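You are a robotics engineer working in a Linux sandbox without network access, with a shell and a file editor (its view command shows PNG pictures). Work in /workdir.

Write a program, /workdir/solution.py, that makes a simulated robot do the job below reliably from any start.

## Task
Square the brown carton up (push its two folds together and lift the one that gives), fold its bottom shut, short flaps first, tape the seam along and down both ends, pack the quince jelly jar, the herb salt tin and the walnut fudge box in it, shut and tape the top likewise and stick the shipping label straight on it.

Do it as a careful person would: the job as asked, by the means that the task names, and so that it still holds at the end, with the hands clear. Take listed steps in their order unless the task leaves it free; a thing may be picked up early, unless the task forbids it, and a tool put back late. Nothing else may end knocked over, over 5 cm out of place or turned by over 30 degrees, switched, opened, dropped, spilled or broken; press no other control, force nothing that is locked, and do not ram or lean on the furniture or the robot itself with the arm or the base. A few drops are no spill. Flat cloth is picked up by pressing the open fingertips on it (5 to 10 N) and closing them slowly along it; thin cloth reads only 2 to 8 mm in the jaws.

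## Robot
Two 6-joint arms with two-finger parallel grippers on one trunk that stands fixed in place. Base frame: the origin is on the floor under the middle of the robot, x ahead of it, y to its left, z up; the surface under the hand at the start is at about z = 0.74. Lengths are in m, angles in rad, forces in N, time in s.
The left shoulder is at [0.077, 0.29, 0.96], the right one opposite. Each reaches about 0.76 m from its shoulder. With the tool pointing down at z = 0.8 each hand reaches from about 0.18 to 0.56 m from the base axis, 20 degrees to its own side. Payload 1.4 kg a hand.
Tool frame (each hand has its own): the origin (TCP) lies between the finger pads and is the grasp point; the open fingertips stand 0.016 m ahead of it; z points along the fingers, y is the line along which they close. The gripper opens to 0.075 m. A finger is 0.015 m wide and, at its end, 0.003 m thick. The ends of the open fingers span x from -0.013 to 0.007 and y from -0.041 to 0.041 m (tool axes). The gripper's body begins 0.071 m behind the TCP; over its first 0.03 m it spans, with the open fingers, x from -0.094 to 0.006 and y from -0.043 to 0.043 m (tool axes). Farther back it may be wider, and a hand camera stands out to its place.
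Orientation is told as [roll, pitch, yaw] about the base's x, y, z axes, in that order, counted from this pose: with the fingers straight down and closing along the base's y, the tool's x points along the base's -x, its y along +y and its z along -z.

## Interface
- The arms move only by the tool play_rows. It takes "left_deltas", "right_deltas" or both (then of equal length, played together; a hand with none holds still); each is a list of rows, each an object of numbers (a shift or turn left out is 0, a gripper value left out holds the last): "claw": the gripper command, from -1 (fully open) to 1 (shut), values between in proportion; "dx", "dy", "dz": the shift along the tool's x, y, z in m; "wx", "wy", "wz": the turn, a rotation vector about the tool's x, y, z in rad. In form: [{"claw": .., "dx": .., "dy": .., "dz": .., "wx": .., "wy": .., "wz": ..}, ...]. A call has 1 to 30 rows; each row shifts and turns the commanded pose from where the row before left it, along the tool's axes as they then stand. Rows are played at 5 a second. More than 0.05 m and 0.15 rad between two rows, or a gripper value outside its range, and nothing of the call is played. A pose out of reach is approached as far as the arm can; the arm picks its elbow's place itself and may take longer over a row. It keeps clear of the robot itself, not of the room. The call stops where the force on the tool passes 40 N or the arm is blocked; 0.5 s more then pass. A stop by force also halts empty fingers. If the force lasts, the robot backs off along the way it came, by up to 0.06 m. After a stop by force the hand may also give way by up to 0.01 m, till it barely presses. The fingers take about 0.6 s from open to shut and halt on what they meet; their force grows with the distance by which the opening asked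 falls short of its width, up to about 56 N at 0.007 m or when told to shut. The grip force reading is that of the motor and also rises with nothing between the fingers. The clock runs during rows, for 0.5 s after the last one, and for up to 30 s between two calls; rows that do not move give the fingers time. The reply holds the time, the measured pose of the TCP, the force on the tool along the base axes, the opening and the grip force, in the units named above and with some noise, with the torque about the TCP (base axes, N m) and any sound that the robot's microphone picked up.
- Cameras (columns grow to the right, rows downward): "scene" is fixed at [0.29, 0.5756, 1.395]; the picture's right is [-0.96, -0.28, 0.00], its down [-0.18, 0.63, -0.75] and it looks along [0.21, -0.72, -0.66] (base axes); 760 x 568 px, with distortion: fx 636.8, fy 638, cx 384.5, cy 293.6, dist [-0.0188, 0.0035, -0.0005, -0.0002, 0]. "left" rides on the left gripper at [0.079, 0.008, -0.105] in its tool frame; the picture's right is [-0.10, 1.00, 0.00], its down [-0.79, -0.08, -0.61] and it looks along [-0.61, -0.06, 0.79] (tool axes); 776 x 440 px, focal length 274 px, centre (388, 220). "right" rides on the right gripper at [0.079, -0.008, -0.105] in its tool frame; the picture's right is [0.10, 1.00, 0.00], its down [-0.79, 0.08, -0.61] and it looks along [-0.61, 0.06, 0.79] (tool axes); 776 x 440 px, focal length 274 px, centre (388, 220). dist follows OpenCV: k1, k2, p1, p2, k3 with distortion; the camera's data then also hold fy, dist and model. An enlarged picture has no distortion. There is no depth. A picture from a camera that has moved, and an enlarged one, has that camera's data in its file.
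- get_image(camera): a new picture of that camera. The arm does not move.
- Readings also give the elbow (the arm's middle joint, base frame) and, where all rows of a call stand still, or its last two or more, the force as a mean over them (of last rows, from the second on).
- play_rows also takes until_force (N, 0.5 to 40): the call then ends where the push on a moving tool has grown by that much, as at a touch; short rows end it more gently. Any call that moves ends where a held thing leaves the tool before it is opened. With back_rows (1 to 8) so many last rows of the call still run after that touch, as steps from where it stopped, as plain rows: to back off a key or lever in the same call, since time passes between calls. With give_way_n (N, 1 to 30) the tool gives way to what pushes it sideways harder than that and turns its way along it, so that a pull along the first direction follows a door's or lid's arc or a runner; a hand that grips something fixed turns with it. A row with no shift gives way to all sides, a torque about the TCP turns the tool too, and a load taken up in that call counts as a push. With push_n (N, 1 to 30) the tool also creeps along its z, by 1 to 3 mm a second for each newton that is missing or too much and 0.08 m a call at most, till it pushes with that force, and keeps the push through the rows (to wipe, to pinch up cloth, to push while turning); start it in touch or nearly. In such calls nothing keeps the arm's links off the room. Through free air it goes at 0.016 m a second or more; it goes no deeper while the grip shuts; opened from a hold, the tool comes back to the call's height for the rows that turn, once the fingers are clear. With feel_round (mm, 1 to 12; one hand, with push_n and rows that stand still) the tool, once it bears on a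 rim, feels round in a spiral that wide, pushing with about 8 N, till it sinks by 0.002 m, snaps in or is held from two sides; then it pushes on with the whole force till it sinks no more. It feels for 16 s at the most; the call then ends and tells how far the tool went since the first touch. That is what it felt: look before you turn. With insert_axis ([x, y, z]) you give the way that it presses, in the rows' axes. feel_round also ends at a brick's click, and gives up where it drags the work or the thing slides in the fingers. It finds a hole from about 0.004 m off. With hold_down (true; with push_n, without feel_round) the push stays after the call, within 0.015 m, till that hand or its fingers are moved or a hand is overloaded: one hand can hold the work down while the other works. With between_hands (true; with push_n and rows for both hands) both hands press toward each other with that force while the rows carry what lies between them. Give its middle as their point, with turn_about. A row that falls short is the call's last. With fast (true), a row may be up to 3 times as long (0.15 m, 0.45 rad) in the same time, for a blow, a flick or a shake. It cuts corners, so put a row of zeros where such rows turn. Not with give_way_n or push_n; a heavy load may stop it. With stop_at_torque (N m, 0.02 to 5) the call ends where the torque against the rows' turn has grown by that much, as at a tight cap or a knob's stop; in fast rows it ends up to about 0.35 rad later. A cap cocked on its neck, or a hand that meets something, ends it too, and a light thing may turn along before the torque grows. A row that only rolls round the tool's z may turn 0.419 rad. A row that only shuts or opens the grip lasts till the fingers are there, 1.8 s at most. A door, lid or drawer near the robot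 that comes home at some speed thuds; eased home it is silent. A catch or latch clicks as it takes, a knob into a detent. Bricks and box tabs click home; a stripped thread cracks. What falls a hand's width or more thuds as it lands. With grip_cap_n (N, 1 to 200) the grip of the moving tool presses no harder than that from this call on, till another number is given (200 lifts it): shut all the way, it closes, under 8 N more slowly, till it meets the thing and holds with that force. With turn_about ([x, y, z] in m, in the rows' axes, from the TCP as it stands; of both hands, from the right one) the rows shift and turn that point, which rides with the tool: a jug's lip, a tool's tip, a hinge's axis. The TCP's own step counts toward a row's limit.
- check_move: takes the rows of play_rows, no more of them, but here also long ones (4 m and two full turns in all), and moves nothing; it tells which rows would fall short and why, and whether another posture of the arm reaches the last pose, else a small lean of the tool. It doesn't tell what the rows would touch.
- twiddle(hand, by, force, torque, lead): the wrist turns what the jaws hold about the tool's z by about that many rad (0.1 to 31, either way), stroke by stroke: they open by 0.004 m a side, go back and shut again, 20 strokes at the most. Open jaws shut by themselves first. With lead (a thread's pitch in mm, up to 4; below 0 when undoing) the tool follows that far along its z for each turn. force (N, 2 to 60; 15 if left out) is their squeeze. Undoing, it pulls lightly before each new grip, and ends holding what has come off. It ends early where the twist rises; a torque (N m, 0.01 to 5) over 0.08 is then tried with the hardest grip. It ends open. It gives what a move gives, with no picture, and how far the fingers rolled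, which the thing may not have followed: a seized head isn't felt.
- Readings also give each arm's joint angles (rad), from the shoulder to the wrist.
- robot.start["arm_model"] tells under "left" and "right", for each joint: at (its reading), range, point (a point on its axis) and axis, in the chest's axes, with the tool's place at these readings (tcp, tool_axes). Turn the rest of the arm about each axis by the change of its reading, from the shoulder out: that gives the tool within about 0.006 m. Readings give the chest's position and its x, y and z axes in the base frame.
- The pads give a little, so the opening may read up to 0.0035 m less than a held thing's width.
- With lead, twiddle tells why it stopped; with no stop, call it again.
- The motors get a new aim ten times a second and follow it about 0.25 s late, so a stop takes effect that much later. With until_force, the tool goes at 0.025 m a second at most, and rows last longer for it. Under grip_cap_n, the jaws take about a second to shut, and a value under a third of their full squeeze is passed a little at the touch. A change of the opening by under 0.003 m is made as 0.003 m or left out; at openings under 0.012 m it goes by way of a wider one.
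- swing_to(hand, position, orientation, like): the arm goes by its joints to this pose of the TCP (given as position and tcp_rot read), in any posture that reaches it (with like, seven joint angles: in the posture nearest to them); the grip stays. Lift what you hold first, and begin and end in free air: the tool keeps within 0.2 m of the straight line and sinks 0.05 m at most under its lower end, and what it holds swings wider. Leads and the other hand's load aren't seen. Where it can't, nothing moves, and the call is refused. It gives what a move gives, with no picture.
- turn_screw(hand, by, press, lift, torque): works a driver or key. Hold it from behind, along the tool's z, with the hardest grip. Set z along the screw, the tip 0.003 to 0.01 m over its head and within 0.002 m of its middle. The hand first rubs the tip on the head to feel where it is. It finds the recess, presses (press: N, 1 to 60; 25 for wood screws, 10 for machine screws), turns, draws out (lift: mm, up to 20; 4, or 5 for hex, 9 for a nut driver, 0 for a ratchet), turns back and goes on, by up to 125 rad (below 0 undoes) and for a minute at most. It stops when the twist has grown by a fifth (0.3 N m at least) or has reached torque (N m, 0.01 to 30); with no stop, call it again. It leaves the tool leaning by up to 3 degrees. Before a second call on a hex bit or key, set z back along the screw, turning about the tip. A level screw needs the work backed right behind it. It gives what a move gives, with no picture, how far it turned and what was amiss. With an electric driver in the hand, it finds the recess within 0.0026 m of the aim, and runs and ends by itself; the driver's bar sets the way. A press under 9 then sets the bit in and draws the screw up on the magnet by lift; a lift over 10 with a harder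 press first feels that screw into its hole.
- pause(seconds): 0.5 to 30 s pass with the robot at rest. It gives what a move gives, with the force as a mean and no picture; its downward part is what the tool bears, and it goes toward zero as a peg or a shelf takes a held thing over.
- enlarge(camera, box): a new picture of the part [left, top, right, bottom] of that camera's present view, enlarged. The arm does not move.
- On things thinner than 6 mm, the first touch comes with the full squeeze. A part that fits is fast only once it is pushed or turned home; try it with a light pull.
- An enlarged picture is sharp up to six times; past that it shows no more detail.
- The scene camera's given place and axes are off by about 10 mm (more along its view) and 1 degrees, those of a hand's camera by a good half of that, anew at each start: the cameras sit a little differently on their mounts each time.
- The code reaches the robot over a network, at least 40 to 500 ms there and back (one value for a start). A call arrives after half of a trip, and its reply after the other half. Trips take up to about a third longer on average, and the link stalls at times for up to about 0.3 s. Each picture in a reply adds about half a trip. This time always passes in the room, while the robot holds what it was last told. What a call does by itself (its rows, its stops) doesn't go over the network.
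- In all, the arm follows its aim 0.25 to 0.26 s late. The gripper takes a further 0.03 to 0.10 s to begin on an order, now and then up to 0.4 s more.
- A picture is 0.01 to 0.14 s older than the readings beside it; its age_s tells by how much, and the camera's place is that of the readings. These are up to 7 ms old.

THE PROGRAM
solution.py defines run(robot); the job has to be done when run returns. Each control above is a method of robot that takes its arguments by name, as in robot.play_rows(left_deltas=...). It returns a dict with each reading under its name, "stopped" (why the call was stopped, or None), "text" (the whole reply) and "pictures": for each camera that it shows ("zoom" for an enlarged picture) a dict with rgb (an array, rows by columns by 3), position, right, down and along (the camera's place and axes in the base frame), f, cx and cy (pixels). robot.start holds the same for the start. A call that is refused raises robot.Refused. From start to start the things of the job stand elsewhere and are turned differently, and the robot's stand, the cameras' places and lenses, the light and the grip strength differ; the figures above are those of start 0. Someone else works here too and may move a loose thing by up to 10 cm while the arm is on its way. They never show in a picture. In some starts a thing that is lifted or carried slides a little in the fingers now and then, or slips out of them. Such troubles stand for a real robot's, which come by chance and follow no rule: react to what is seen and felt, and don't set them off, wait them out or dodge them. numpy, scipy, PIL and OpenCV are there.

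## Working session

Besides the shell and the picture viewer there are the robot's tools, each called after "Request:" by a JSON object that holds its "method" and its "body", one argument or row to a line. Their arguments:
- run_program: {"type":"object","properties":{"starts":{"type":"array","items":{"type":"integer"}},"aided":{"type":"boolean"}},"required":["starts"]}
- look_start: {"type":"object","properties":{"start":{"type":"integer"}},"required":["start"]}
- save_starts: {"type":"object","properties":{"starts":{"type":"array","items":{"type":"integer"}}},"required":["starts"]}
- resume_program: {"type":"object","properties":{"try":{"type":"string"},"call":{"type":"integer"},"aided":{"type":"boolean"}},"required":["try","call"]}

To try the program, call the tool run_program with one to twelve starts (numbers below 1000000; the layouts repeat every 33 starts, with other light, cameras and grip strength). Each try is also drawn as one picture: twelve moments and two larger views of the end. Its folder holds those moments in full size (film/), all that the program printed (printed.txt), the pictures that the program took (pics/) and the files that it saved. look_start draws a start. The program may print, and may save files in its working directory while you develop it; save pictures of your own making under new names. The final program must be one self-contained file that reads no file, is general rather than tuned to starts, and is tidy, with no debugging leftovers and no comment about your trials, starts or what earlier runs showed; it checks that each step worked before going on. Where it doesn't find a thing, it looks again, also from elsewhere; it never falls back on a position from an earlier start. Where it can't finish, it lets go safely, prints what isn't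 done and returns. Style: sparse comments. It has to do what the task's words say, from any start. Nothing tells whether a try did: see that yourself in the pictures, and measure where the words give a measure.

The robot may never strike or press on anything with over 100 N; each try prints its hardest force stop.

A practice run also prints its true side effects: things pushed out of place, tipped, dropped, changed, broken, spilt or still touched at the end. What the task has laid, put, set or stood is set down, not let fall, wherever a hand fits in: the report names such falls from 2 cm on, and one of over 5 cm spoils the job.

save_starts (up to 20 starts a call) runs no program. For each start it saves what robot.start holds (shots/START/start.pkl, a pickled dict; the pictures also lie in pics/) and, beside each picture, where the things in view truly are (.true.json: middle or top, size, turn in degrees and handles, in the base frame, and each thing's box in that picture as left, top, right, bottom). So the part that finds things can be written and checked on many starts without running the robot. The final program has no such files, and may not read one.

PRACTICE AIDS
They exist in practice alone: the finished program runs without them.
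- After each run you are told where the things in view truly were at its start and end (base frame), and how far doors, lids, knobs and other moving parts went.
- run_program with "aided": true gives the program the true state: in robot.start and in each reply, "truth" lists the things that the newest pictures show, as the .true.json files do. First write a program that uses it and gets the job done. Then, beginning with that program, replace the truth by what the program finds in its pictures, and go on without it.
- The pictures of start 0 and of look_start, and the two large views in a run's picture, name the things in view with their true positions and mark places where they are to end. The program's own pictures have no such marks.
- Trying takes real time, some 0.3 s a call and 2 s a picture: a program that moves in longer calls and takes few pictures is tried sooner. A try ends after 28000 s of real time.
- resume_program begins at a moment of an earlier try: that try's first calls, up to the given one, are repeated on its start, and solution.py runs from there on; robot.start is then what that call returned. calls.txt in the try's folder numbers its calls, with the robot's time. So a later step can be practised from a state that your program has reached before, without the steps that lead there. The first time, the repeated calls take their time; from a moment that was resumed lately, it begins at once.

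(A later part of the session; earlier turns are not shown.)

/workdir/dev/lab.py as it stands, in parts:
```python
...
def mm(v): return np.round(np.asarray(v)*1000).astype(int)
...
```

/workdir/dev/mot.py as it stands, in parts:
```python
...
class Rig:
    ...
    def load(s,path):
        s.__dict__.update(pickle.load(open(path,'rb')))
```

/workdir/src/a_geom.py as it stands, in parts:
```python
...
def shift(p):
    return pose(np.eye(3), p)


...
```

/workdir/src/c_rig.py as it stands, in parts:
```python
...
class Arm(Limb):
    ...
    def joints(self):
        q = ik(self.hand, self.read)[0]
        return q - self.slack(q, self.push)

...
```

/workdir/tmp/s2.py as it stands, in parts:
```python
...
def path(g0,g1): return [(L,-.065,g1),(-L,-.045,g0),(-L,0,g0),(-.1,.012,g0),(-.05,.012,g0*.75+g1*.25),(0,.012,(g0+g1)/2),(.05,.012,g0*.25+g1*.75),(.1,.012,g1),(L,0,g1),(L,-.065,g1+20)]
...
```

```bash
cd /workdir; cat src/i_shut.py; grep -vE "^   [0-9]|TEXT" runs/087_start60/log.txt | sed -n '/MARK s6/,/\[583/p' | cut -c1-230 | head -40
```

```text
# ---------------------------------------------------------------- shutting an end

SPRING = 0.62  # the part of its bend that a crease keeps


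def fold_short_flaps(rig):
    """Each hand bends a short flap in with the pad of a finger, both at once so that the carton stays put.

    Tells whether the flaps gave.
    """
    c, flaps, width = rig.carton, dict(zip(HANDS, SHORTS)), 0.04
    most = {'left': 124 if c.upright() else 140, 'right': 140}  # the left flap must not be bent onto the tin
    slant, tilt, side = grid(range(-48, 49, 8), range(0, 61, 6), (-1, 1))
    R = rx(-rad(tilt)) @ slanted(slant, side)
    pads = np.c_[0 * side + 0.003, -side * width / 2, 0 * side + 0.014]
    options = pose(R) @ shift(-pads)
    points, cost = beyond_tips(width), abs(slant) * .003 + abs(tilt - 15) * .006
    creases = {hand: c.flap(*flaps[hand], 0) @ shift(EX * SIDE[hand] * 0.01) for hand in HANDS}
    F = {hand: pose(axes(creases[other_of(hand)][:3, 3] - T[:3, 3], T[:3, 0]), T[:3, 3])
         for hand, T in creases.items()}

    def spot(hand, part, out=0.0, up=0.0):
        return F[hand] @ shift(rx(rad(most[hand]) * part) @ [0, 0.055 + up, -CARD / 2 - out])

    def bent(part):
        return c.but(flaps={flaps[hand]: rad(most[hand]) * part for hand in HANDS})

    H, halfway = {}, {'halfway': box(c.lid(), [-.01, -.2, 0], [0, .2, .3])}
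    for turn, hand in enumerate(HANDS * 2):
        other = other_of(hand)
        stages = [(spot(hand, *way), {**rig.solids(carton=bent(way[0]).solids([flaps[hand]])),
                                      **(rig[other].solids(spot(other, *way) @ H[other], width) if H else halfway)})
                  for way in ((0, .025, .03), (0,), (.3,), (.6,), (.92,))]
        k, merit = rig[hand].best_of(options, stages, points, cost, .015)
        need(merit > 0.1 or turn < 2, f'the {hand} hand finds no way to fold a short flap')
        H[hand], rig[hand].point = options[k], pads[k]

    def follow(parts, force, step, *off):
        pushes = {hand: F[hand][:3, :3] @ rx(rad(most[hand]) * parts[-1]) @ EZ * force for hand in HANDS}
        rig.move(**{hand: [spot(hand, part, *off) @ H[hand] for part in parts] for hand in HANDS}, step=step,
                 pushes=pushes)

    def reached(hand):
        return heading(apply(inv(F[hand]) @ rig[hand].now(), rig[hand].point)[1:])

    rig.travel(**{hand: spot(hand, 0, .025, .03) @ H[hand] for hand in HANDS}, jaws=dict.fromkeys(HANDS, width))
    rig.confirm()
    rig.expect(c, bent(0.35))
    follow([0], 0, .015, .008)
    rig.settle(*HANDS)
    follow([.06], 2.5, .012)
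    follow(np.linspace(.06, .22, 5), 3.3, .012)
    follow(np.linspace(.22, .4, 4), 3.3, .012)
    rig.debug(f'gave {np.degrees([*map(reached, HANDS)]).round()}')
    gave = min(map(reached, HANDS)) > rad(20)
    if gave:
        follow(np.linspace(.4, .7, 5), 3.3, .012)
        follow(np.linspace(.7, 1, 5), 3.3, .012)
        rig.call('pause', seconds=4)
        rig.debug('bent')
    rig.expect(c.but(flaps={flaps[hand]: SPRING * reached(hand) for hand in HANDS}))
    follow(np.linspace(1, .47, 8) if gave else [.2, -.05], 0, .02)
    rig.move(**{hand: rig[hand].aim @ shift(-EZ * .03) for hand in HANDS})
    for arm in rig.arms.values():
        arm.point = TIP
    rig.review()
    return gave


def pinch_end(rig, flap, others):
    """The left hand takes an upright long flap by its near end. Returns the hold."""
    c, way = rig.carton, 1 if flap == FRONT else -1
    holds, slant, _ = pinches(way * np.arange(48, 97, 8), -way * np.array([.08, .07]), 0.018)
    solids = {**rig.solids(carton=c.solids([flap, *SHORTS])), **others}
    stages = [(c.flap(*flap, rad(angle)), solids, -EZ * 2) for angle in (0, 40, 76)]
    H = holds[rig['left'].select('bend a long flap', holds, stages, hand_points(0.01), abs(abs(slant) - 80) * .002)]
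    rig.travel(left=c.flap(*flap) @ H @ shift(-EZ * 0.045), jaws={'left': 0.04})
    A = rig.confirm().flap(*flap) @ H
    rig.expect(c.but(flaps={flap: rad(45), **dict.fromkeys(SHORTS, rad(87))}))
    rig.move(left=[A @ shift(-EZ * 0.03), A], step=0.015)
    rig.settle('left')
    rig.grip('left', [.02, .01, 0], 4)
    pinched(rig, 'left')
    return H


def bend(rig, flap, H, first, last, down):
    poses = [rig.carton.flap(*flap, rad(angle)) @ H for angle in np.linspace(first, last, 8)]
    rig.move(left=poses, step=0.012, pushes={'left': -EZ * down})
    need(gap(rig['left'].now(), poses[-1])[0] < 0.03, 'a long flap does not bend')


def let_spring(rig, flap, H):
    bend(rig, flap, H, 80, 48, 0)
    rig.grip('left', 0.025, 3)
    rig.move(left=rig['left'].aim @ shift(-EZ * 0.05), step=0.02)
    rig.review()


def bend_front_flap(rig):
    """Bends the first long flap till it stays half shut, while the right hand holds the short ones down."""
    c = rig.carton
    lid = c.lid()
    tilt, aside = grid(range(8, 29, 2), np.arange(.012, .041, .004))
    holds = pose(rx(-rad(tilt)) @ axes(-EZ, EY), np.c_[0 * tilt, aside, 0 * tilt - 0.011]) @ shift(-TIP)
    back = 7 + np.clip(np.degrees(c.flaps.get(BACK, 0)), -4, 0)
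    stages = [(lid @ shift([0, .01, .06]), rig.solids(carton=c.folded(0, back, 80).solids())),
              *((lid, rig.solids(carton=c.folded(angle, back).solids(SHORTS))) for angle in (0, 20, 40, 60, 75))]
    hold = lid @ holds[rig['right'].select('hold the short flaps', holds, stages, hand_points(OPEN))]
    H = pinch_end(rig, FRONT, rig['right'].solids(hold, OPEN, -EZ * 4))
    rig.travel(right=raised(hold, 0.035) @ shift(-EZ * 0.03), jaws={'right': OPEN})
    rig.settle('right')
    rig.move(right=[raised(hold, 0.03), hold], step=0.015, pushes={'right': -EZ * 4})
    rig.press(2, right=-EZ * 4)
    rig.debug('held')
    need(rig['right'].now()[2, 3] < hold[2, 3] + 0.016, 'the short flaps do not go down')
    bend(rig, FRONT, H, 0, 80, 2)
    rig.debug('rolled')
    rig.move(right=raised(hold, 0.02) @ shift(-EZ * 0.045), pushes={'right': 0 * EZ})
    rig.believe(c.folded(80, 0, 90))
    rig.travel(right=REST['right'])
    let_spring(rig, FRONT, H)


def bend_back_flap(rig):
    H = pinch_end(rig, BACK, {})
    rig.press(left=-EZ * 2.5)
    bend(rig, BACK, H, 0, 80, 2.5)
    rig.call('pause', seconds=4)
    rig.debug('rolled')
    let_spring(rig, BACK, H)


def hold_shut(rig, others):
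    """The left hand presses both long flaps down with its open fingertips, and stays clear of the other solids."""
    shut, point = rig.carton.folded(90, 90, 90), np.array([.005, 0, .016])
    lid = shut.lid()
    tilt, along = grid(range(30, 76, 5), (.04, .06, .08))
    holds = pose(ry(rad(tilt)) @ axes(-EZ, EX), along[:, None] * EX) @ shift(-point)
    around = rig.solids(carton=shut.solids([FRONT, BACK, *SHORTS]))
    stages = [(raised(lid, 0.07), rig.solids()), *((lid, {**around, **solids}, -EZ * 17) for solids in others),
              (raised(lid, 0.025), grown(others[-1], 0.01))]
    cost = tilt * .004 + along * 2
    H = lid @ holds[rig['left'].select('hold the flaps down', holds, stages, hand_points(.03), cost, .02)]
    rig['left'].point = point
    rig.things['carton'] = shut.folded(40, 40).solids()
    rig.travel(left=raised(H, 0.08), jaws={'left': OPEN})
    rig.confirm()
    rig.expect(shut, shut.folded(48, 48, 87))
    rig.move(left=raised(H, 0.05))
    rig.settle('left')
    angles, radius = rad(np.r_[np.linspace(40, 90, 14), 90, 90]), 0.058
    widths = np.minimum(OPEN, SHORT + CARD - 2 * radius * np.sin(angles) + CARD * np.cos(angles))
    pushes = -EZ * np.interp(np.arange(16), [-1, 3, 8, 15], [0, 5, 8, 11])[:, None]
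    rig.play({'left': [raised(H, radius * np.cos(angle)) for angle in angles]}, {'left': widths}, {'left': pushes})
    rig.debug('pressed')
    need(rig['left'].now()[2, 3] < H[2, 3] + 0.012, 'the long flaps do not go down')
    rig.believe(shut)
    return rig.see_carton(shut)
MARK s6 call 408
[412 649s] fold_short_flaps? [ 485 -203  795] yaw=132 up=-1.00 wall=92.1  | err=[ 0.8  0.5 -0.2] rot=[-0.   0.  -0.2] wall-0.2  slr:0.69/1.8 
[418 657s] (gave [45. 40.]) [ 485 -203  795] yaw=132 up=-1.00 wall=92.1 lb=44 rb=51 l:[68 10 30] e=[ 4  0 -1] r:[-75   9  34] e=[-11   0   8]
[422 665s] (bent) [ 485 -203  795] yaw=132 up=-1.00 wall=92.1 lb=149 rb=119 l:[ 59  12 -28] e=[1 2 7] r:[-76  10 -42] e=[-4  1  5]
[427 669s] fold_short_flaps [ 485 -203  795] yaw=132 up=-1.00 wall=92.1 lb=88 rb=70 | err=[ 0.6  1.  -0.2] rot=[-0.   0.  -0.4] wall-0.1 fb+8 slr:0.84/1.8 
MARK short1 call 427
  low l bend a long flap: m=0.49 z=[ 0.63 -0.71 -0.31]
[431 674s] pinch_end? [ 485 -203  795] yaw=132 up=-1.00 wall=92.1 lb=88 rb=70 | err=[ 0.9 -0.9 -0.2] rot=[-0.   0.  -0.5] wall+0.1  slr:0.90/1.5 
[440 686s] (held) [ 485 -203  795] yaw=132 up=-1.00 wall=92.1 lb=98 rb=108 l:[ 80 -74  52] e=[-1 -1 -2] r:[  7  36 -19] e=[ 6  9 -8]
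[442 690s] (rolled) [ 485 -203  795] yaw=132 up=-1.00 wall=92.1 fb=79 lb=98 rb=109 l:[ 81 -19   8] e=[0 2 1] r:[  7  36 -20] e=[ 7  9 -9]
[450 700s] let_spring [ 482 -202  795] yaw=132 up=-1.00 wall=92.1 fb=44 lb=88 rb=88 | err=[ 0.9  0.4 -0.2] rot=[-0.   0.  -0.5] wall-0.3  slr:0.75/1.6 
  low l bend a long flap: m=0.27 z=[ 0.65 -0.74 -0.17]
[454 703s] pinch_end? [ 482 -202  795] yaw=132 up=-1.00 wall=92.1 fb=44 lb=88 rb=88 | err=[ 1.4  0.6 -0.3] rot=[ 0.   0.  -0.1] wall-0.2  slr:0.81/1.7 
[460 715s] HITCH a long flap does not bend
[461 715s] (HITCH a long flap does not bend) [ 476 -217  798] yaw=121 up=-1.00 wall=92.1 bb=47 fb=56 lb=88 rb=89 l:[75 23 43] e=[-5  4 36] r:[ 79 220 221] e=[ 2  2 -3]
[472 731s] persist [ 475 -217  795] yaw=120 up=-1.00 wall=92.1 bb=24 fb=44 lb=88 rb=88 | err=[ 1.4 -0.  -0.3] rot=[-0.  0.  0.] wall-0.2  slr:0.57/1.5 
  low l bend a long flap: m=0.27 z=[ 0.49 -0.85 -0.17]
[476 737s] pinch_end? [ 475 -217  795] yaw=120 up=-1.00 wall=92.1 bb=24 fb=44 lb=88 rb=88 | err=[ 1.7  0.2 -0.3] rot=[-0.   0.  -0.2] wall-0.2  slr:0.86/1.5 
[482 751s] (rolled) [ 478 -218  795] yaw=120 up=-1.00 wall=92.1 bb=80 fb=44 lb=89 rb=89 l:[78 20  5] e=[-1 -1 -3] r:[ 82 222 223] e=[ 1  1 -1]
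[488 757s] let_spring [ 476 -215  795] yaw=120 up=-1.00 wall=92.1 bb=45 fb=44 lb=88 rb=88 | err=[ 1.6 -0.2 -0.2] rot=[-0. -0. -0.] wall-0.1  slr:0.82/1.5 
MARK s7 call 488
[492 762s] hold_shut? [ 476 -215  795] yaw=120 up=-1.00 wall=92.1 bb=45 fb=44 lb=88 rb=88 | err=[ 1.5 -0.3 -0.3] rot=[-0.   0.  -0.1] wall-0.1  slr:0.83/1.4 
[497 770s] (pressed) [ 476 -215  795] yaw=120 up=-1.00 wall=92.1 bb=90 fb=90 lb=90 rb=90 l:[34  2  4] e=[-5  4  5] r:[ 80 222 223] e=[ 1  1 -2]
[500 770s] hold_shut [ 476 -215  795] yaw=120 up=-1.00 wall=92.1 bb=90 fb=90 lb=90 rb=90 | err=[ 1.8 -0.4 -0.3] rot=[-0.  0.  0.] wall-0.1  slr:0.77/1.6 
[502 777s] pick_up gun at [ 355 -669] moved [-1 -1] err [-3. -1.] 1.0 tilt 0 1
MARK ready1 call 511
  low l hold the carton: m=-0.01 z=[ 0.35 -0.33 -0.87]
     p=[ 493 -131  864] z=[ 0.35 -0.33 -0.87] q=[ 0.87  1.36  0.24  1.06  1.62 -1.12] m=-0.00 carton ('front', 'bottom') 17
     p=[ 493 -131  864] z=[ 0.35 -0.33 -0.87] q=[ 0.87  1.36  0.24  1.06  1.62 -1.12] m=-0.00 told right arm 14 -53
     p=[ 493 -131  864] z=[ 0.35 -0.33 -0.87] q=[ 0.87  1.36  0.24  1.06  1.62 -1.12] m=-0.00 told right arm 6 -65
     p=[ 493 -131  864] z=[ 0.35 -0.33 -0.87] q=[ 0.87  1.36  0.24  1.06  1.62 -1.12] m=-0.00 told right arm 6 -63
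     p=[ 493 -131  864] z=[ 0.35 -0.33 -0.87] q=[ 0.87  1.36  0.24  1.06  1.62 -1.12] m=-0.00 told right arm 4 -43
     p=[ 493 -131  864] z=[ 0.35 -0.33 -0.87] q=[ 0.87  1.36  0.24  1.06  1.62 -1.12] m=-0.00 told right arm 4 -52
     p=[ 493 -131  864] z=[ 0.35 -0.33 -0.87] q=[ 0.87  1.36  0.24  1.06  1.62 -1.12] m=-0.00 told right arm 6 -52
[525 812s] HITCH the left hand finds no way to hold the carton
[526 812s] (HITCH the left hand finds no way to hold the carton) [ 476 -215  795] yaw=120 up=-1.00 wall=92.1 bb=90 fb=90 lb=90 rb=90 l:[30  4  7] e=[-9  5  7] r:[-74  -4  16] e=[-3 -2  4]
[539 839s] put_down gun at [ 354 -677] moved [-2 -8] err [-1.8 -1.4] 0.8 tilt 0 1
[546 858s] persist [ 476 -215  795] yaw=120 up=-1.00 wall=92.1 bb=90 fb=90 lb=90 rb=90 | err=[ 1.4  0.  -0.3] rot=[-0.   0.   0.1] wall-0.0  slr:0.52/1.8 slrr:0.59/1.5 
[550 864s] hold_shut? [ 476 -215  795] yaw=120 up=-1.00 wall=92.1 bb=90 fb=90 lb=90 rb=90 | err=[ 1.7  0.2 -0.2] rot=[ 0.   0.  -0.1] wall+0.0  slr:0.84/1.5 
[555 872s] (pressed) [ 476 -215  795] yaw=120 up=-1.00 wall=92.1 bb=90 fb=90 lb=90 rb=90 l:[35 -7  4] e=[-5 -6  5] r:[ 77 221 227] e=[-2  1  2]
```

```bash
cd /workdir; f(){ echo "== $1 $2"; grep -vE "^   [0-9]" runs/087_start$1/log.txt | grep -B4 -m1 "^\[$2 .*HITCH" | cut -c1-220; python - <<EOF
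import pickle
f=open('runs/087_start$1/joints.pkl','rb')
try:
    while 1:
        d=pickle.load(f)
        if $2-3<=d['n']<=$2: print('    ',d['n'],d['hand'],d['who'],d['rows'],d['push'].round(1),d['F'])
except EOFError: pass
EOF
}; f 59 318; f 61 77; f 53 517; f 61 370; f 62 332; f 62 355
```

```text
== 59 318
[305 510s] lead? [ 409 -181  795] yaw=109 up=-1.00 wall=91.4  | err=[ 0.9 -2.7 -0.3] rot=[-0.  -0.   0.4] wall-0.1  slr:0.60/1.7 
[313 521s] lead [ 483 -206  795] yaw=132 up=-1.00 wall=91.4  | err=[ 0.1 -1.1 -0.2] rot=[ 0.  -0.   0.8] wall-0.1  slr:0.62/1.8 
[315 526s] pick_up box at [342 216] moved [2 0] err [0.7 0.1] 0.9 tilt 0 1
  TEXT 318 stopped in row 2 (left hand): the force on the tool passed its limit at 45 N (the readings are from after the stop); the commanded pose is now the measured one
[318 530s] HITCH the arm was stopped (stopped in row 2 (left hand): the force on the tool passed its limit at 45 N (the readings are from after the stop); the commanded pose is now the measured one)
     316 left move.play 6 [0. 0. 0.] [-5.6, 3.5, 22.2]
     317 left settle.play 2 [0. 0. 0.] [-9.9, 3.9, 36.2]
     318 left settle.play 2 [0. 0. 0.] [-2.4, 0.7, 4.2]
== 61 77
[58 133s] pick_up jar at [439  62] moved [0 2] err [2.9 1.6] 0.0 tilt 0 1
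[68 151s] put_down jar at [543 222] moved [-7  2] err [-0.   2.8] 0.0 tilt 0 1
[72 155s] slide_flat? [ 519 -185  746] yaw=-71 up=0.00 wall=2.0  | err=[ 2.7 -1.2 -0.2] rot=[-0.1 -0.  -0.1] wall+0.0  slr:0.82/1.0 
  TEXT 77 stopped in row 8 (left hand): the force on the tool passed its limit at 40 N (the readings are from after the stop); the commanded pose is now the measured one
[77 165s] HITCH the arm was stopped (stopped in row 8 (left hand): the force on the tool passed its limit at 40 N (the readings are from after the stop); the commanded pose is now the measured one)
     74 left settle.play 2 [0. 0. 0.] [-2.1, 4.8, 0.8]
     74 right settle.play 2 [0. 0. 0.] [-8.3, 0.6, 0.4]
     75 left move.play 6 [ 0.   0.  -1.5] [-4.0, 4.0, 4.1]
     75 right move.play 6 [ 0.   0.  -1.5] [-2.1, -0.4, 4.2]
     76 left move.play 5 [ 1.2 -3.3 -1.5] [-6.1, 9.1, 4.1]
     76 right move.play 5 [-1.2  3.3 -1.5] [8.5, -6.1, -0.5]
     77 left move.play 9 [ 0.6 -3.5 -1.5] [0.9, 1.1, 1.2]
     77 right move.play 9 [-0.6  3.5 -1.5] [1.2, -0.9, 0.0]
== 53 517
[502 740s] stow [ 481 -204  795] yaw=133 up=-1.00 wall=92.6  | err=[-0.   2.5 -0.2] rot=[ 0.   0.  -0.2] wall+0.1  sl:0.91/3.3 
[506 749s] (stowed) [ 481 -204  795] yaw=133 up=-1.00 wall=92.6  l:[ 512 -129  264] e=[ 0  4 -1] r:[  5  20 -37] e=[ 3 -1 10]
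[511 759s] pick_up tin at [438 210] moved [ 2 -1] err [ 3.3 -0.4] 0.0 tilt 0 1
  TEXT 517 stopped in row 1 (left hand): the held thing left the tool; the commanded pose is now the measured one
[517 768s] HITCH the arm was stopped (stopped in row 1 (left hand): the held thing left the tool; the commanded pose is now the measured one)
     514 left settle.play 2 [0. 0. 0.] [1.1, 0.2, 0.4]
     515 left grip.play 1 [0. 0. 0.] [-0.6, 1.3, 2.3]
     516 left move.play 4 [0. 0. 0.] [-0.2, -0.1, -2.3]
     517 left sweep.play 10 [0. 0. 0.] [-0.3, 0.6, 0.8]
== 61 370
[353 594s] pick_up box at [370 150] moved [1 0] err [ 4.2 -0.2] -0.9 tilt 0 1
[364 612s] put_down box at [309 -15] moved [-1  5] err [ 3.  -0.2] -0.4 tilt 0 1
[367 623s] pick_up box at [306 -13] moved [-3  2] err [-0.1  2.2] -0.2 tilt 0 1
  TEXT 370 stopped in row 4 (right hand): the held thing left the tool; the commanded pose is now the measured one
[370 630s] HITCH the arm was stopped (stopped in row 4 (right hand): the held thing left the tool; the commanded pose is now the measured one)
     368 right move.play 6 [0. 0. 0.] [0.7, 0.1, 2.1]
     369 right grip.play 1 [0. 0. 0.] [1.0, -0.6, 4.7]
     370 right move.play 4 [0. 0. 0.] [-0.4, 0.0, -3.4]
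== 62 332
[323 487s] put_down box at [308 -14] moved [-2  6] err [ 1.6 -0.6] -0.1 tilt 0 1
[326 497s] pick_up box at [307 -13] moved [-1  1] err [0.9 0.5] -0.2 tilt 0 1
[331 502s] stow [ 483 -203  795] yaw=133 up=-1.00 wall=91.2  | err=[ 1.3  0.7 -0.2] rot=[0.  0.  0.5] wall-0.3  sl:0.89/2.4 
  TEXT 332 stopped in row 1 (right hand): the held thing left the tool; the commanded pose is now the measured one
[332 504s] HITCH the arm was stopped (stopped in row 1 (right hand): the held thing left the tool; the commanded pose is now the measured one)
     329 right move.play 4 [0. 0. 0.] [0.3, 0.5, -1.7]
     332 right sweep.play 27 [0. 0. 0.] [0.6, -1.2, -2.7]
== 62 355
[346 523s] persist [ 482 -203  795] yaw=133 up=-1.00 wall=91.2  | err=[ 1.2  0.1 -0.2] rot=[ 0. -0.  0.] wall-0.4  slr:0.67/1.7 
[349 530s] pick_up box at [310 -10] moved [0 1] err [ 0.7 -0.2] 0.0 tilt 0 1
[354 536s] stow [ 483 -203  795] yaw=133 up=-1.00 wall=91.2  | err=[ 0.7  0.2 -0.2] rot=[0. 0. 0.] wall-0.1  sl:0.89/2.3 
  TEXT 355 stopped in row 6 (right hand): the held thing left the tool; the commanded pose is now the measured one
[355 538s] HITCH the arm was stopped (stopped in row 6 (right hand): the held thing left the tool; the commanded pose is now the measured one)
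     352 right move.play 4 [0. 0. 0.] [0.6, -0.8, -4.8]
     355 right sweep.play 28 [0. 0. 0.] [0.9, 1.6, -2.0]
```

```bash
cd /workdir; cat src/j_pack.py; grep -vE "^   [0-9]" runs/087_start59/log.txt | grep -A5 -m1 "(HITCH" | cut -c1-220;  grep -vE "^   [0-9]" runs/087_start61/log.txt | grep -A4 -m1 "(HITCH" | cut -c1-220; ls runs/087_start60/pics | sed -n '1,3p'; ls runs/087_start60/pics | grep -E "^(45[0-9]|46[0-2])" | head; cat tmp/mont.py | head -20; grep -E "^ *(45[4-9]|46[01])\b" runs/087_start60/calls.txt | cut -c1-150
```

```text
# ---------------------------------------------------------------- loose things

# For each: its width in the jaws, their opening, their squeeze, its weight and its centre of mass.
GRIPS = {'box': (.05, OPEN, 12, 1.2, (0, 0, .018)), 'jar': (.054, OPEN, 25, 2.2, (0, 0, .037)),
         'tin': (.052, OPEN, 20, 1.2, (0, 0, .03)), 'gun': (.022, .055, 200, 4.5, (.02, 0, .029))}
# For each good: its place on the carton's floor, its lean toward the middle, the tool's pitch, and the grip's place.
STOWAGE = {'box': ((0, -.038), -20, -5, .01), 'jar': ((0, .034), 12, 10, 0), 'tin': ((.067, .03), 12, 5, 0)}
FLOOR = 2 * CARD + 0.0005


def over(rig, name, G):
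    return [(raised(G, up), rig.solids(None, [name])) for up in (0, .06)]


def pick_up(rig, hand, name, holds, cost=0.0):
    """Takes a thing with the best of the holds and lifts it a little. Returns the hold as it came out."""
    arm, (width, jaws, squeeze, weight, centre) = rig[hand], GRIPS[name]
    for _ in range(5):
        before = rig.places[name]
        roll = np.abs(arm.angles(before @ holds)[:, 5]) * 0.05
        H = holds[arm.select(f'take the {name}', holds, over(rig, name, before), hand_points(jaws), cost + roll)]
        rig.travel(**{hand: raised(before @ H, 0.065)}, jaws={hand: jaws})
        G = rig.see(name, hand)
        if (np.array(gap(G, before)) > [0.02, 0.2]).any():
            continue
        rig.move(**{hand: [raised(G @ H, 0.045), G @ H]}, step=0.02)
        rig.settle(hand)
        rig.grip(hand, 0, grip_cap_n=squeeze)
        if abs(arm.width - width) < 0.006:
            H = inv(G) @ arm.now()
            arm.carry(apply(inv(H), points_of(name)), weight, apply(inv(H), centre), (name, H))
            del rig.things[name]
            rig.move(**{hand: raised(G @ H, 0.03)}, step=0.02)
            return H
        let_go(rig, hand, jaws)
        rig.move(**{hand: raised(G @ H, 0.065)})
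    raise Failed(f'the {name} could not be gripped')


def let_go(rig, hand, width):
    rig[hand].carry()
    rig[hand].point = TIP
    rig.grip(hand, width, 4, grip_cap_n=200)


def put_down(rig, hand, G):
    name, H = rig[hand].held
    rig.travel(**{hand: raised(G @ H, 0.03)})
    rig.move(**{hand: raised(G @ H, 0.004)}, step=0.012)
    rig[hand].carry()
    rig.note(name, G)
    rig.move(**{hand: raised(G @ H, -0.001)}, step=0.005)
    let_go(rig, hand, GRIPS[name][1])
    rig.move(**{hand: raised(G @ H, 0.065)})
    rig.see(name, hand)


def holds_on(name, pitches, along=0.0):
    """The tool's poses on a good, with the fingertips a little under its top, and the pitch of each."""
    yaw, pitch = grid((0, 180) if name == 'box' else range(0, 360, 15), pitches)
    R = rz(rad(yaw)) @ ry(rad(pitch)) @ axes(-EZ, EX)
    depth = 0.018 if name == 'box' else 0.023
    return pose(R, rz(rad(yaw)) @ EX * along + EZ * (GOODS[name][2] - depth)) @ shift(-TIP), pitch


def move_good(rig, name, spots, cost, suits=lambda G: True):
    """The left hand takes a good to the cheapest free spot that suits."""
    holds, pitch = holds_on(name, range(-45, 36, 10))
    radius, P = np.hypot(*GOODS[name][:2]) / 2, np.c_[spots, np.full(len(spots), TABLE + 0.015)]
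    cost = cost + 8 * np.maximum(0, radius + 0.035 - rig.room(P, [name]))
    inside = rig.on_table(P)
    spots = spots[inside > 0.036][np.argsort((cost + 5 * np.maximum(0, 0.055 - inside))[inside > 0.036])][:60]
    need(len(spots), f'there is no room for the {name}')
    arm, turns = rig['left'], pose(rz(rad(np.arange(0, 360, 10))))
    reach = np.mean([arm.solve(planar(*spot, 0) @ turns[::3, None] @ holds)[1] > 0.3 for spot in spots[:20]], (0, 1))
    H = pick_up(rig, 'left', name, holds, abs(abs(pitch) - 20) * .008 - reach)
    for spot in spots:
        G = planar(*spot, 0)
        q, margin = arm.solve(G @ turns @ H)
        good = (rig.room(apply(G @ turns, points_of(name)), [name]).min(1) > 0.015) & (margin > 0.15)
        good[good] = [suits(G @ turn) for turn in turns[good]]
        k, merit = arm.best_of(turns @ H, over(rig, name, G), hand_points(OPEN), abs(q[:, 5]) * 0.1 + ~good)
        if merit > 0.5 and good[k]:
            put_down(rig, 'left', G @ turns[k])
            return
    raise Failed(f'there is no room for the {name}')


def make_room(rig, flat, sliding):
    """Moves the goods that stand where the carton or the left hand will pass."""
    half = Carton(flat, rad(45))
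    states = [Carton(flat, FLAT), Carton(flat, rad(105)), *plan_standing(rig, half)[3],
              *(standing(*SQUARED, rad(angle)) for angle in (90, 140)), standing(*TURNED)]
    hand = [flat @ on_strip(-.145, 0) @ plan_opening(rig, flat)[0]]
    if sliding:
        hand += [T @ shift(-EX * .01) @ plan_slide(rig, rig.carton.frame, flat)[0]['left'] for T in (rig.carton.frame, flat)]
    swept = np.vstack([*(state.points() for state in states), *apply(np.array(hand), hand_points(0))])
    spots = np.c_[tuple(grid(np.arange(.27, .55, .02), np.arange(0, .42, .02)))]
    for name in sorted(GOODS, key=lambda name: -rig.places[name][1, 3]):
        low = swept[swept[:, 2] < TABLE + GOODS[name][2] + 0.03]
        if distance(rig.things[name][''], low).min() < 0.025:
            away = np.linalg.norm(spots[:, None] - low[:, :2], axis=2).min(1) - GOODS[name][0] / 2
            near = np.linalg.norm(spots - rig.places[name][:2, 3], axis=1)
            move_good(rig, name, spots, near + 10 * np.maximum(0, 0.05 - away))


def stow(rig, name):
    """The right hand sets a good down in the carton, leaning so that the hand stays clear of the walls."""
    (x, y), lean, pitch, along = STOWAGE[name]
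    holds = holds_on(name, [pitch], along)[0]

    def in_reach(G):
        return rig['right'].best_of(holds, over(rig, name, G), hand_points(OPEN))[1] > 0.6

    if not in_reach(rig.places[name]):
        spots = np.c_[tuple(grid(np.arange(.29, .48, .02), np.arange(-.06, .11, .02)))]
        move_good(rig, name, spots, np.linalg.norm(spots - [.32, -.02], axis=1), in_reach)
    rig.travel(left=REST['left'])
    pick_up(rig, 'right', name, holds)
    lid = rig.see_carton(rig.carton).lid()
    floor = planar(*lid[:2, 3], heading(lid[:3, 0]), TABLE + FLOOR)
    edge = -np.sign(y) * GOODS[name][1] / 2 * EY

    def inside(up, part):
        T = floor @ shift(np.array([x, y * part, up]) + edge) @ pose(rx(rad(lean) * part)) @ shift(-edge)
        return rig['right'].within_reach(T @ holds[0])

    way = [inside(*point) for point in ((.198, 0), (.15, 0), (.1, .3), (.06, .75), (.015, 1))]
    rig.travel(right=way[0])
    rig.move(right=way[1:], step=0.025)
    rig.settle('right')
    rig.move(right=inside(-0.002, 1), step=0.008)
    rig.debug('stowed')
    let_go(rig, 'right', GOODS[name][1] + 0.01)
    del rig.places[name]
    rig.move(right=[inside(0, 1) @ shift(-EZ * 0.03), *way[2:0:-1], inside(0.18, 0)], step=0.025)
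    rig.travel(right=REST['right'])
[319 530s] (HITCH the arm was stopped (stopped in row 2 (left hand): the force on the tool passed its limit at 45 N (the readings are from after the stop); the commanded pose is now the measured one)) [ 483 -206  795] ya
[330 546s] persist [ 483 -206  795] yaw=132 up=-1.00 wall=91.4  | err=[ 0.4 -0.4 -0.2] rot=[-0.   0.   0.7] wall+0.0  slr:0.63/1.6 
[333 551s] pick_up box at [376 161] moved [ 34 -55] err [ 0.1 -0.6] 0.6 tilt 0 2
[335 554s] pick_up box at [377 162] moved [0 0] err [ 0.4 -0.3] 0.2 tilt 0 1
[346 572s] put_down box at [306 -17] moved [-4  3] err [ 0.7 -1.8] 0.3 tilt 0 1
[349 581s] pick_up box at [304 -16] moved [-2  2] err [-0.9 -0.2] -0.0 tilt 0 1
[78 165s] (HITCH the arm was stopped (stopped in row 8 (left hand): the force on the tool passed its limit at 40 N (the readings are from after the stop); the commanded pose is now the measured one)) [ 531 -192  747] yaw
[89 183s] persist [ 531 -191  746] yaw=-74 up=-0.00 wall=2.0  | err=[ 2.2 -0.6 -0.2] rot=[-0.1 -0.  -0.3] wall+0.0  slr:0.56/1.1 
[93 190s] open_up? [ 531 -191  746] yaw=-74 up=0.00 wall=2.0  | err=[ 1.9  0.3 -0.3] rot=[-0.   0.  -0.1] wall+0.0  slr:0.69/1.3 
[98 196s] (pin -0.1240 -0.0137) [ 532 -191  746] yaw=-74 up=0.00 wall=2.0  l:[  27 -112   14] e=[ 5 10 10] r:[262 -71  40] e=[4 0 0]
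[103 202s] (pin -0.1336 -0.0054) [ 531 -191  746] yaw=-75 up=0.00 wall=2.0  l:[  28 -120   13] e=[ 5 12  9] r:[262 -70  40] e=[5 0 0]
000_left.json
000_left.png
000_right.json
452_scene.json
452_scene.png
456_scene.json
456_scene.png
459_zoom.json
459_zoom.png
460_left.json
460_left.png
461_right.json
461_right.png
import sys,cv2,numpy as np
def mont(files,cols,out,scale=1.0):
    ims=[cv2.imread(f) if isinstance(f,str) else f for f in files]
    ims=[cv2.resize(i,None,fx=scale,fy=scale,interpolation=cv2.INTER_AREA if scale<1 else cv2.INTER_CUBIC) for i in ims]
    h=max(i.shape[0] for i in ims); w=max(i.shape[1] for i in ims)
    rows=(len(ims)+cols-1)//cols
    M=np.zeros((rows*h,cols*w,3),np.uint8)
    for k,i in enumerate(ims):
        M[k//cols*h:k//cols*h+i.shape[0],k%cols*w:k%cols*w+i.shape[1]]=i
        if isinstance(files[k],str): cv2.putText(M,'/'.join(files[k].split('/')[-3:])[-30:],(k%cols*w+3,k//cols*h+12),0,0.4,(0,255,255),1)
    cv2.imwrite(out,M)
if __name__=='__main__':
    mont(sys.argv[4:],int(sys.argv[2]),sys.argv[1],float(sys.argv[3]))
454 703.7 s get_image
455 705.8 s play_rows
456 706.7 s play_rows
457 707.8 s play_rows
458 709.4 s play_rows
459 710.8 s play_rows
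460 714.6 s play_rows
461 714.8 s get_image
```

```bash
cd /workdir; ls runs/087_start61/pics | grep png | sed -n '38,50p' | tr '\n' ' '; echo; python - <<'EOF'
import sys; sys.path.insert(0,'/workdir/dev')
from lab import *
for run,a,b in (('087_start61',74,77),('087_start60',456,460)):
  f=open(f'runs/{run}/joints.pkl','rb')
  try:
    while 1:
        d=pickle.load(f)
        if a<=d['n']<=b: print(d['n'],d['hand'],d['who'],'aim',mm(fk(d['hand'],d['aim'])[:3,3]),'at',mm(fk(d['hand'],d['at'])[:3,3]),fk(d['hand'],d['at'])[:3,2].round(2),'q',d['at'].round(2),'dq',mm(d['aim']-d['at']),d['F'])
  except EOFError: pass
EOF
ls runs/087_start60/pics | grep png | awk -F_ '$1>440 && $1<475' | tr '\n' ' '; ls runs/087_start60/film
```

```text
113_left.png 114_right.png 119_left.png 120_scene.png 124_left.png 125_scene.png 129_left.png 130_scene.png 137_scene.png 139_scene.png 141_scene.png 143_scene.png 145_scene.png 
74 left settle.play aim [451 -14 787] at [451 -14 786] [ 0.67 -0.03 -0.74] q [ 0.88  0.84  1.63  0.13  2.09 -0.51] dq [ 0 -2  1  1  0 -4] [-2.1, 4.8, 0.8]
74 right settle.play aim [ 587 -368  793] at [ 588 -368  794] [ 0.11  0.02 -0.99] q [-0.05  1.07  0.95  1.01  1.54 -1.72] dq [  2  -5  16 -10   6  -4] [-8.3, 0.6, 0.4]
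75 left move.play aim [454 -14 747] at [450 -15 745] [ 0.66 -0.04 -0.75] q [ 0.88  0.94  1.62  0.04  2.08 -0.52] dq [-5  0 -2 -8 10  0] [-4.0, 4.0, 4.1]
75 right move.play aim [ 588 -369  753] at [ 586 -370  754] [ 0.1   0.02 -0.99] q [-0.06  1.13  1.    0.91  1.55 -1.72] dq [  4   4   0 -10   4  -5] [-2.1, -0.4, 4.2]
76 left move.play aim [457 -23 747] at [450 -16 744] [ 0.66  0.   -0.75] q [ 0.89  0.96  1.57  0.1   2.11 -0.5 ] dq [ -6   1  -8 -37 -17  -6] [-6.1, 9.1, 4.1]
76 right move.play aim [ 585 -359  753] at [ 586 -369  754] [ 0.12 -0.   -0.99] q [-0.05  1.11  1.04  0.87  1.57 -1.71] dq [ 14   2  -2  12 -15  -2] [8.5, -6.1, -0.5]
77 left move.play aim [510 -13 747] at [479 -16 747] [ 0.63 -0.1  -0.77] q [ 0.82  0.96  1.56  0.04  1.98 -0.7 ] dq [-57  32 -36 -74 -51 -65] [0.9, 1.1, 1.2]
77 right move.play aim [ 577 -366  753] at [ 584 -376  756] [ 0.13 -0.03 -0.99] q [-0.05  1.11  1.04  0.86  1.6  -1.58] dq [ 10   2   0  27 -27  33] [1.2, -0.9, 0.0]
456 left settle.play aim [ 371 -193  897] at [ 375 -195  898] [ 0.66 -0.73 -0.19] q [ 1.07  0.68  1.93 -0.84  1.8   0.02] dq [ 7 -7 17 -9  5  2] [-1.0, 0.7, -3.4]
457 left settle.play aim [ 371 -193  897] at [ 375 -193  905] [ 0.66 -0.73 -0.17] q [ 1.07  0.66  1.94 -0.85  1.8   0.02] dq [ 7 10  5  4  0  3] [3.3, -3.9, -0.6]
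458 left grip.play aim [ 371 -193  897] at [ 374 -194  907] [ 0.66 -0.74 -0.16] q [ 1.07  0.66  1.95 -0.87  1.79  0.02] dq [ 6 10 -1 20  7  5] [3.5, -4.8, -0.3]
459 left press.play aim [ 371 -193  897] at [ 373 -195  909] [ 0.66 -0.74 -0.15] q [ 1.07  0.66  1.95 -0.87  1.8   0.02] dq [ 4 12 -1 23  5  5] [3.6, -4.5, -0.3]
460 left move.play aim [ 416 -152  846] at [ 415 -158  880] [ 0.51 -0.85  0.07] q [ 0.76  1.    1.94 -1.44  1.31  1.35] dq [-7 31  6 76  9 44] [-7.4, 4.7, 12.4]
444_zoom.png 445_left.png 446_right.png 452_scene.png 456_scene.png 459_zoom.png 460_left.png 461_right.png 463_zoom.png 464_left.png 465_right.png 474_scene.png 00_0s.png
01_80s.png
02_155s.png
03_246s.png
04_410s.png
05_459s.png
06_638s.png
07_751s.png
08_872s.png
09_1001s.png
10_1101s.png
11_1221s.png
```

```bash
cd /workdir; python - <<'EOF'
import json,glob
for f in sorted(glob.glob('runs/087_start60/pics/*.json')):
    if 'true' in f: continue
    d=json.load(open(f)); t=d.get('time')
    n=int(f.split('/')[-1][:3])
    if 385<n<475: print(f.split('/')[-1],t,end=' | ')
EOF
grep -cE "get_image|enlarge" runs/087_start60/calls.txt; awk '$1<=461 && /get_image|enlarge/' runs/087_start60/calls.txt | wc -l; ls runs/087_start60/pics/*.png | wc -l; ls runs/087_start60/pics/*.png | sed -n '158,172p'
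```

```text
393_left.json None | 397_right.json None | 401_zoom.json None | 402_left.json None | 406_scene.json None | 411_left.json None | 412_zoom.json None | 414_left.json None | 424_left.json None | 428_right.json None | 432_zoom.json None | 433_left.json None | 439_scene.json None | 444_zoom.json None | 445_left.json None | 446_right.json None | 452_scene.json None | 456_scene.json None | 459_zoom.json None | 460_left.json None | 461_right.json None | 463_zoom.json None | 464_left.json None | 465_right.json None | 474_scene.json None | 241
158
244
runs/087_start60/pics/486_zoom.png
runs/087_start60/pics/487_left.png
runs/087_start60/pics/488_right.png
runs/087_start60/pics/495_scene.png
runs/087_start60/pics/504_zoom.png
runs/087_start60/pics/505_left.png
runs/087_start60/pics/506_right.png
runs/087_start60/pics/508_zoom.png
runs/087_start60/pics/509_left.png
runs/087_start60/pics/510_right.png
runs/087_start60/pics/516_scene.png
runs/087_start60/pics/520_zoom.png
runs/087_start60/pics/521_left.png
runs/087_start60/pics/522_right.png
runs/087_start60/pics/524_zoom.png
```

```bash
cd /workdir; P=runs/087_start60/pics; python tmp/mont.py tmp/m.png 2 0.9 $P/486_zoom.png $P/487_left.png $P/495_scene.png $P/488_right.png
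```

```text
(no output)
```

View /workdir/tmp/m.png

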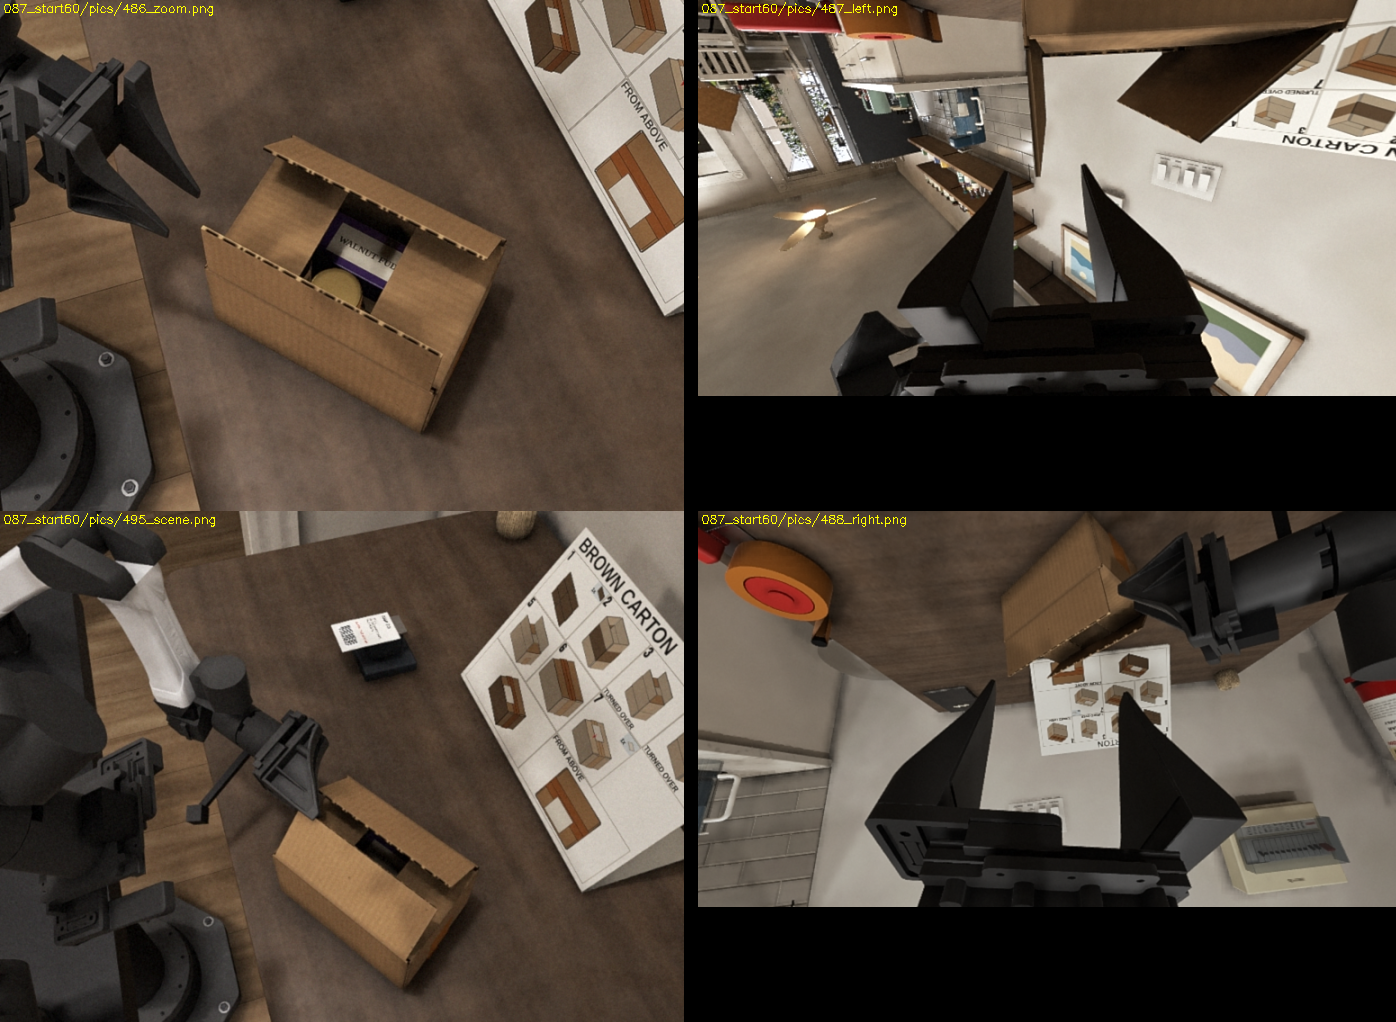

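```bash
cd /workdir; cat > tmp/t32.py <<'EOF'
import sys; sys.path.insert(0,'/workdir/dev')
from lab import *
allr=[]
for run in sorted(glob.glob(sys.argv[1])):
    f=open(f'{run}/joints.pkl','rb'); D=[]
    try:
        while 1: D.append(pickle.load(f))
    except EOFError: pass
    out=[]
    for h in HANDS:
        S=[d for d in D if d['hand']==h]; e=lambda d:np.linalg.norm((fk(h,d['aim'])@shift(TIP)-fk(h,d['at'])@shift(TIP))[:3,3])*1000
        seq=[]
        for i,d in enumerate(S):
            if d['who'].startswith('settle') and not S[i-1]['who'].startswith('settle'):
                j=i
                while j+1<len(S) and S[j+1]['who'].startswith('settle'): j+=1
                seq.append([e(S[i-1]),e(S[i]),e(S[j])])
        A=np.array(seq); allr.append(A)
        free=[d for d in S if d['who'].startswith('sweep') and not d['weight'] and not d['push'].any()]
        over=np.median([(d['at']-d['aim'])*d['lag'] for d in free],0)*1000
        out.append(f'{h[0]} n={len(A)} med {np.median(A,0).round(1)} max {A.max(0).round(0)} over {over.round(0).astype(int)}')
    print(run[-7:],*out)
A=np.vstack(allr); print(np.percentile(A,[50,90,97],axis=0).round(1))
EOF
python tmp/t32.py 'runs/087_*'
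```

```text
start41 l n=11 med [2.8 2.7 1.6] max [ 4.  6. 10.] over [-2  1  4  1 -1 -1] r n=15 med [6.  5.5 3.2] max [10. 12. 12.] over [ 1  3  0  3 -4 -3]
start43 l n=12 med [3.1 3.3 1.7] max [4. 5. 7.] over [ 1  0  4 -1 -1 -2] r n=12 med [3.4 2.8 2.1] max [7. 8. 7.] over [ 1  0  1 -1 -2 -4]
start52 l n=8 med [3.2 2.2 4.3] max [4. 4. 8.] over [ 1  0  1  2 -2 -5] r n=13 med [2.5 2.  1.9] max [6. 6. 6.] over [-1 -1 -1  1 -2 -3]
start53 l n=11 med [3.4 2.  1.9] max [9. 9. 4.] over [-1  0  1  1 -3 -3] r n=12 med [3.  1.9 1.9] max [5. 4. 3.] over [-1  0 -2  1  0  1]
start56 l n=8 med [2.6 1.6 1.6] max [7. 5. 3.] over [-1  0 -1  1 -4 -1] r n=15 med [3.2 2.9 1.9] max [6. 6. 6.] over [ 0 -1  0  2  0 -5]
start59 l n=10 med [3.9 2.3 1.4] max [19. 15. 20.] over [-1  0  1  2  1 -4] r n=13 med [4.  3.2 1.8] max [8. 6. 4.] over [ 0 -1  0  1  1 -1]
start60 l n=15 med [3.  3.2 2.8] max [ 8.  7. 10.] over [-2  2  0  0  1  2] r n=21 med [3.7 2.1 1.9] max [7. 6. 5.] over [ 0  2 -1  1 -1 -1]
start61 l n=12 med [2.9 2.  1.4] max [4. 5. 6.] over [-2  1  0  0 -2 -2] r n=12 med [2.7 2.3 1.9] max [6. 6. 5.] over [ 0 -1 -2  3 -3 -4]
start62 l n=12 med [4.  3.  1.8] max [10.  7. 10.] over [-1 -1  1  2 -2 -3] r n=17 med [3.2 2.7 1.7] max [7. 7. 7.] over [ 1  0 -1 -2 -2 -3]
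start63 l n=9 med [4.  1.6 1.6] max [7. 3. 4.] over [ 1 -1  1  3  0 -4] r n=14 med [3.1 2.1 1.8] max [6. 7. 6.] over [-1  1  0  3  1 -4]
start64 l n=10 med [3.6 2.8 2. ] max [5. 6. 5.] over [ 1  0  1  1  2 -1] r n=19 med [3.1 2.2 1.8] max [6. 6. 6.] over [-2  1  1  2  1 -3]
start65 l n=6 med [3.8 4.2 2.1] max [6. 7. 6.] over [-1  1  0  1 -1  0] r n=16 med [3.3 2.3 2. ] max [6. 5. 5.] over [-1 -1 -1 -1 -1 -1]
[[3.3 2.6 1.9]
 [5.7 5.5 5.1]
 [7.4 7.3 7.3]]
```

```bash
cd /workdir; cat > tmp/t33.py <<'EOF'
import sys; sys.path.insert(0,'/workdir/dev')
from lab import *
R=[]
for run in sorted(glob.glob(sys.argv[1])):
    f=open(f'{run}/joints.pkl','rb'); D=[]
    try:
        while 1: D.append(pickle.load(f))
    except EOFError: pass
    for h in HANDS:
        S=[d for d in D if d['hand']==h]
        for a,b in zip(S,S[1:]):
            if b['who'].startswith('settle') and not b['push'].any():
                miss=a['aim']-a['at']
                for j in range(6):
                    if abs(miss[j])>.002 and abs(miss[j])<.03:
                        s=np.sign(miss[j]); R.append((j,s*a['lag'][j]>.9,s*a['lag'][j]<-.9,abs(miss[j])*1000,s*(b['at']-a['at'])[j]*1000,s*(b['cmd']-a['cmd'])[j]*1000))
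R=np.array(R)
for j in range(6):
    for name,k in (('same',1),('flip',2)):
        for lo,hi in ((2,5),(5,30)):
            A=R[(R[:,0]==j)&(R[:,k]==1)&(R[:,3]>=lo)&(R[:,3]<hi)]
            if len(A)>4: print(j+1,name,lo,len(A),'miss',np.median(A[:,3]).round(1),'cmd',np.median(A[:,5]).round(0),'moved',np.percentile(A[:,4],[10,25,50,75,90]).round(1),'after',np.percentile(abs(A[:,3]-A[:,4]),[50,90]).round(1))
EOF
python tmp/t33.py 'runs/08[57]_*'
```

```text
1 same 2 172 miss 3.3 cmd 3.0 moved [0.7 2.2 3.8 5.  6.9] after [1.3 3.5]
1 same 5 68 miss 6.2 cmd 6.0 moved [ 0.5  3.   6.6  9.2 11.7] after [2.9 7.1]
1 flip 2 174 miss 3.1 cmd 18.0 moved [-0.5  0.1  1.1  2.7  3.9] after [2.2 4.5]
1 flip 5 42 miss 6.0 cmd 18.0 moved [-0.9 -0.1  1.   4.6  6.1] after [5.  7.6]
2 same 2 176 miss 3.4 cmd 3.0 moved [ 0.4  2.4  4.8  7.2 10. ] after [2.6 6.2]
2 same 5 162 miss 7.6 cmd 8.0 moved [ 1.3  2.9  7.3 13.1 16.9] after [4.6 8.9]
2 flip 2 142 miss 3.3 cmd 55.0 moved [-2.8 -1.8  0.4  5.3  9.4] after [4.1 7.8]
2 flip 5 118 miss 7.1 cmd 55.0 moved [-2.9 -1.4  2.5  7.5 11.3] after [ 5.4 12.4]
3 same 2 123 miss 3.3 cmd 3.0 moved [-0.7  1.8  6.   9.2 11.5] after [3.7 7.8]
3 same 5 204 miss 9.5 cmd 10.0 moved [ 4.   7.8 13.5 20.3 25.3] after [ 5.7 13.7]
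3 flip 2 137 miss 3.5 cmd 36.0 moved [-3.  -1.   2.6  7.1 11.6] after [4.3 8.1]
3 flip 5 246 miss 8.9 cmd 38.0 moved [-1.4  1.8  5.8 12.3 18. ] after [ 6.  14.3]
4 same 2 112 miss 3.3 cmd 3.0 moved [ 0.9  3.   6.6 11.6 14.7] after [ 3.7 11.1]
4 same 5 272 miss 9.8 cmd 10.0 moved [ 0.7  5.3 12.2 17.9 25.4] after [ 6.5 17.7]
4 flip 2 93 miss 3.5 cmd 36.0 moved [-2.9 -0.5  2.5  8.  14.2] after [ 4.2 10.5]
4 flip 5 261 miss 10.2 cmd 47.0 moved [ 0.2  4.3  9.2 15.3 20.5] after [ 5.3 12.2]
5 same 2 106 miss 3.2 cmd 3.0 moved [ 0.7  2.1  5.3  8.3 10.3] after [3.2 7.3]
5 same 5 112 miss 7.7 cmd 8.0 moved [ 0.4  3.3  7.4 11.6 18. ] after [ 5.1 10.2]
5 flip 2 179 miss 3.2 cmd 31.0 moved [-1.9  0.9  3.7  5.3  7.8] after [2.3 5.8]
5 flip 5 153 miss 7.6 cmd 34.0 moved [-0.9  0.9  5.1  8.8 12.3] after [ 3.8 10.3]
6 same 2 107 miss 3.4 cmd 3.0 moved [ 1.9  3.5  6.   8.8 11.8] after [3.1 8.2]
6 same 5 91 miss 7.3 cmd 7.0 moved [ 3.9  8.6 11.9 16.2 20.3] after [ 5.7 11.3]
6 flip 2 155 miss 3.5 cmd 28.0 moved [-1.6  0.9  3.9  7.3  9.3] after [3.1 6.6]
6 flip 5 137 miss 7.2 cmd 28.0 moved [-0.8  2.4  6.8 10.3 13.2] after [3.2 8.9]
```

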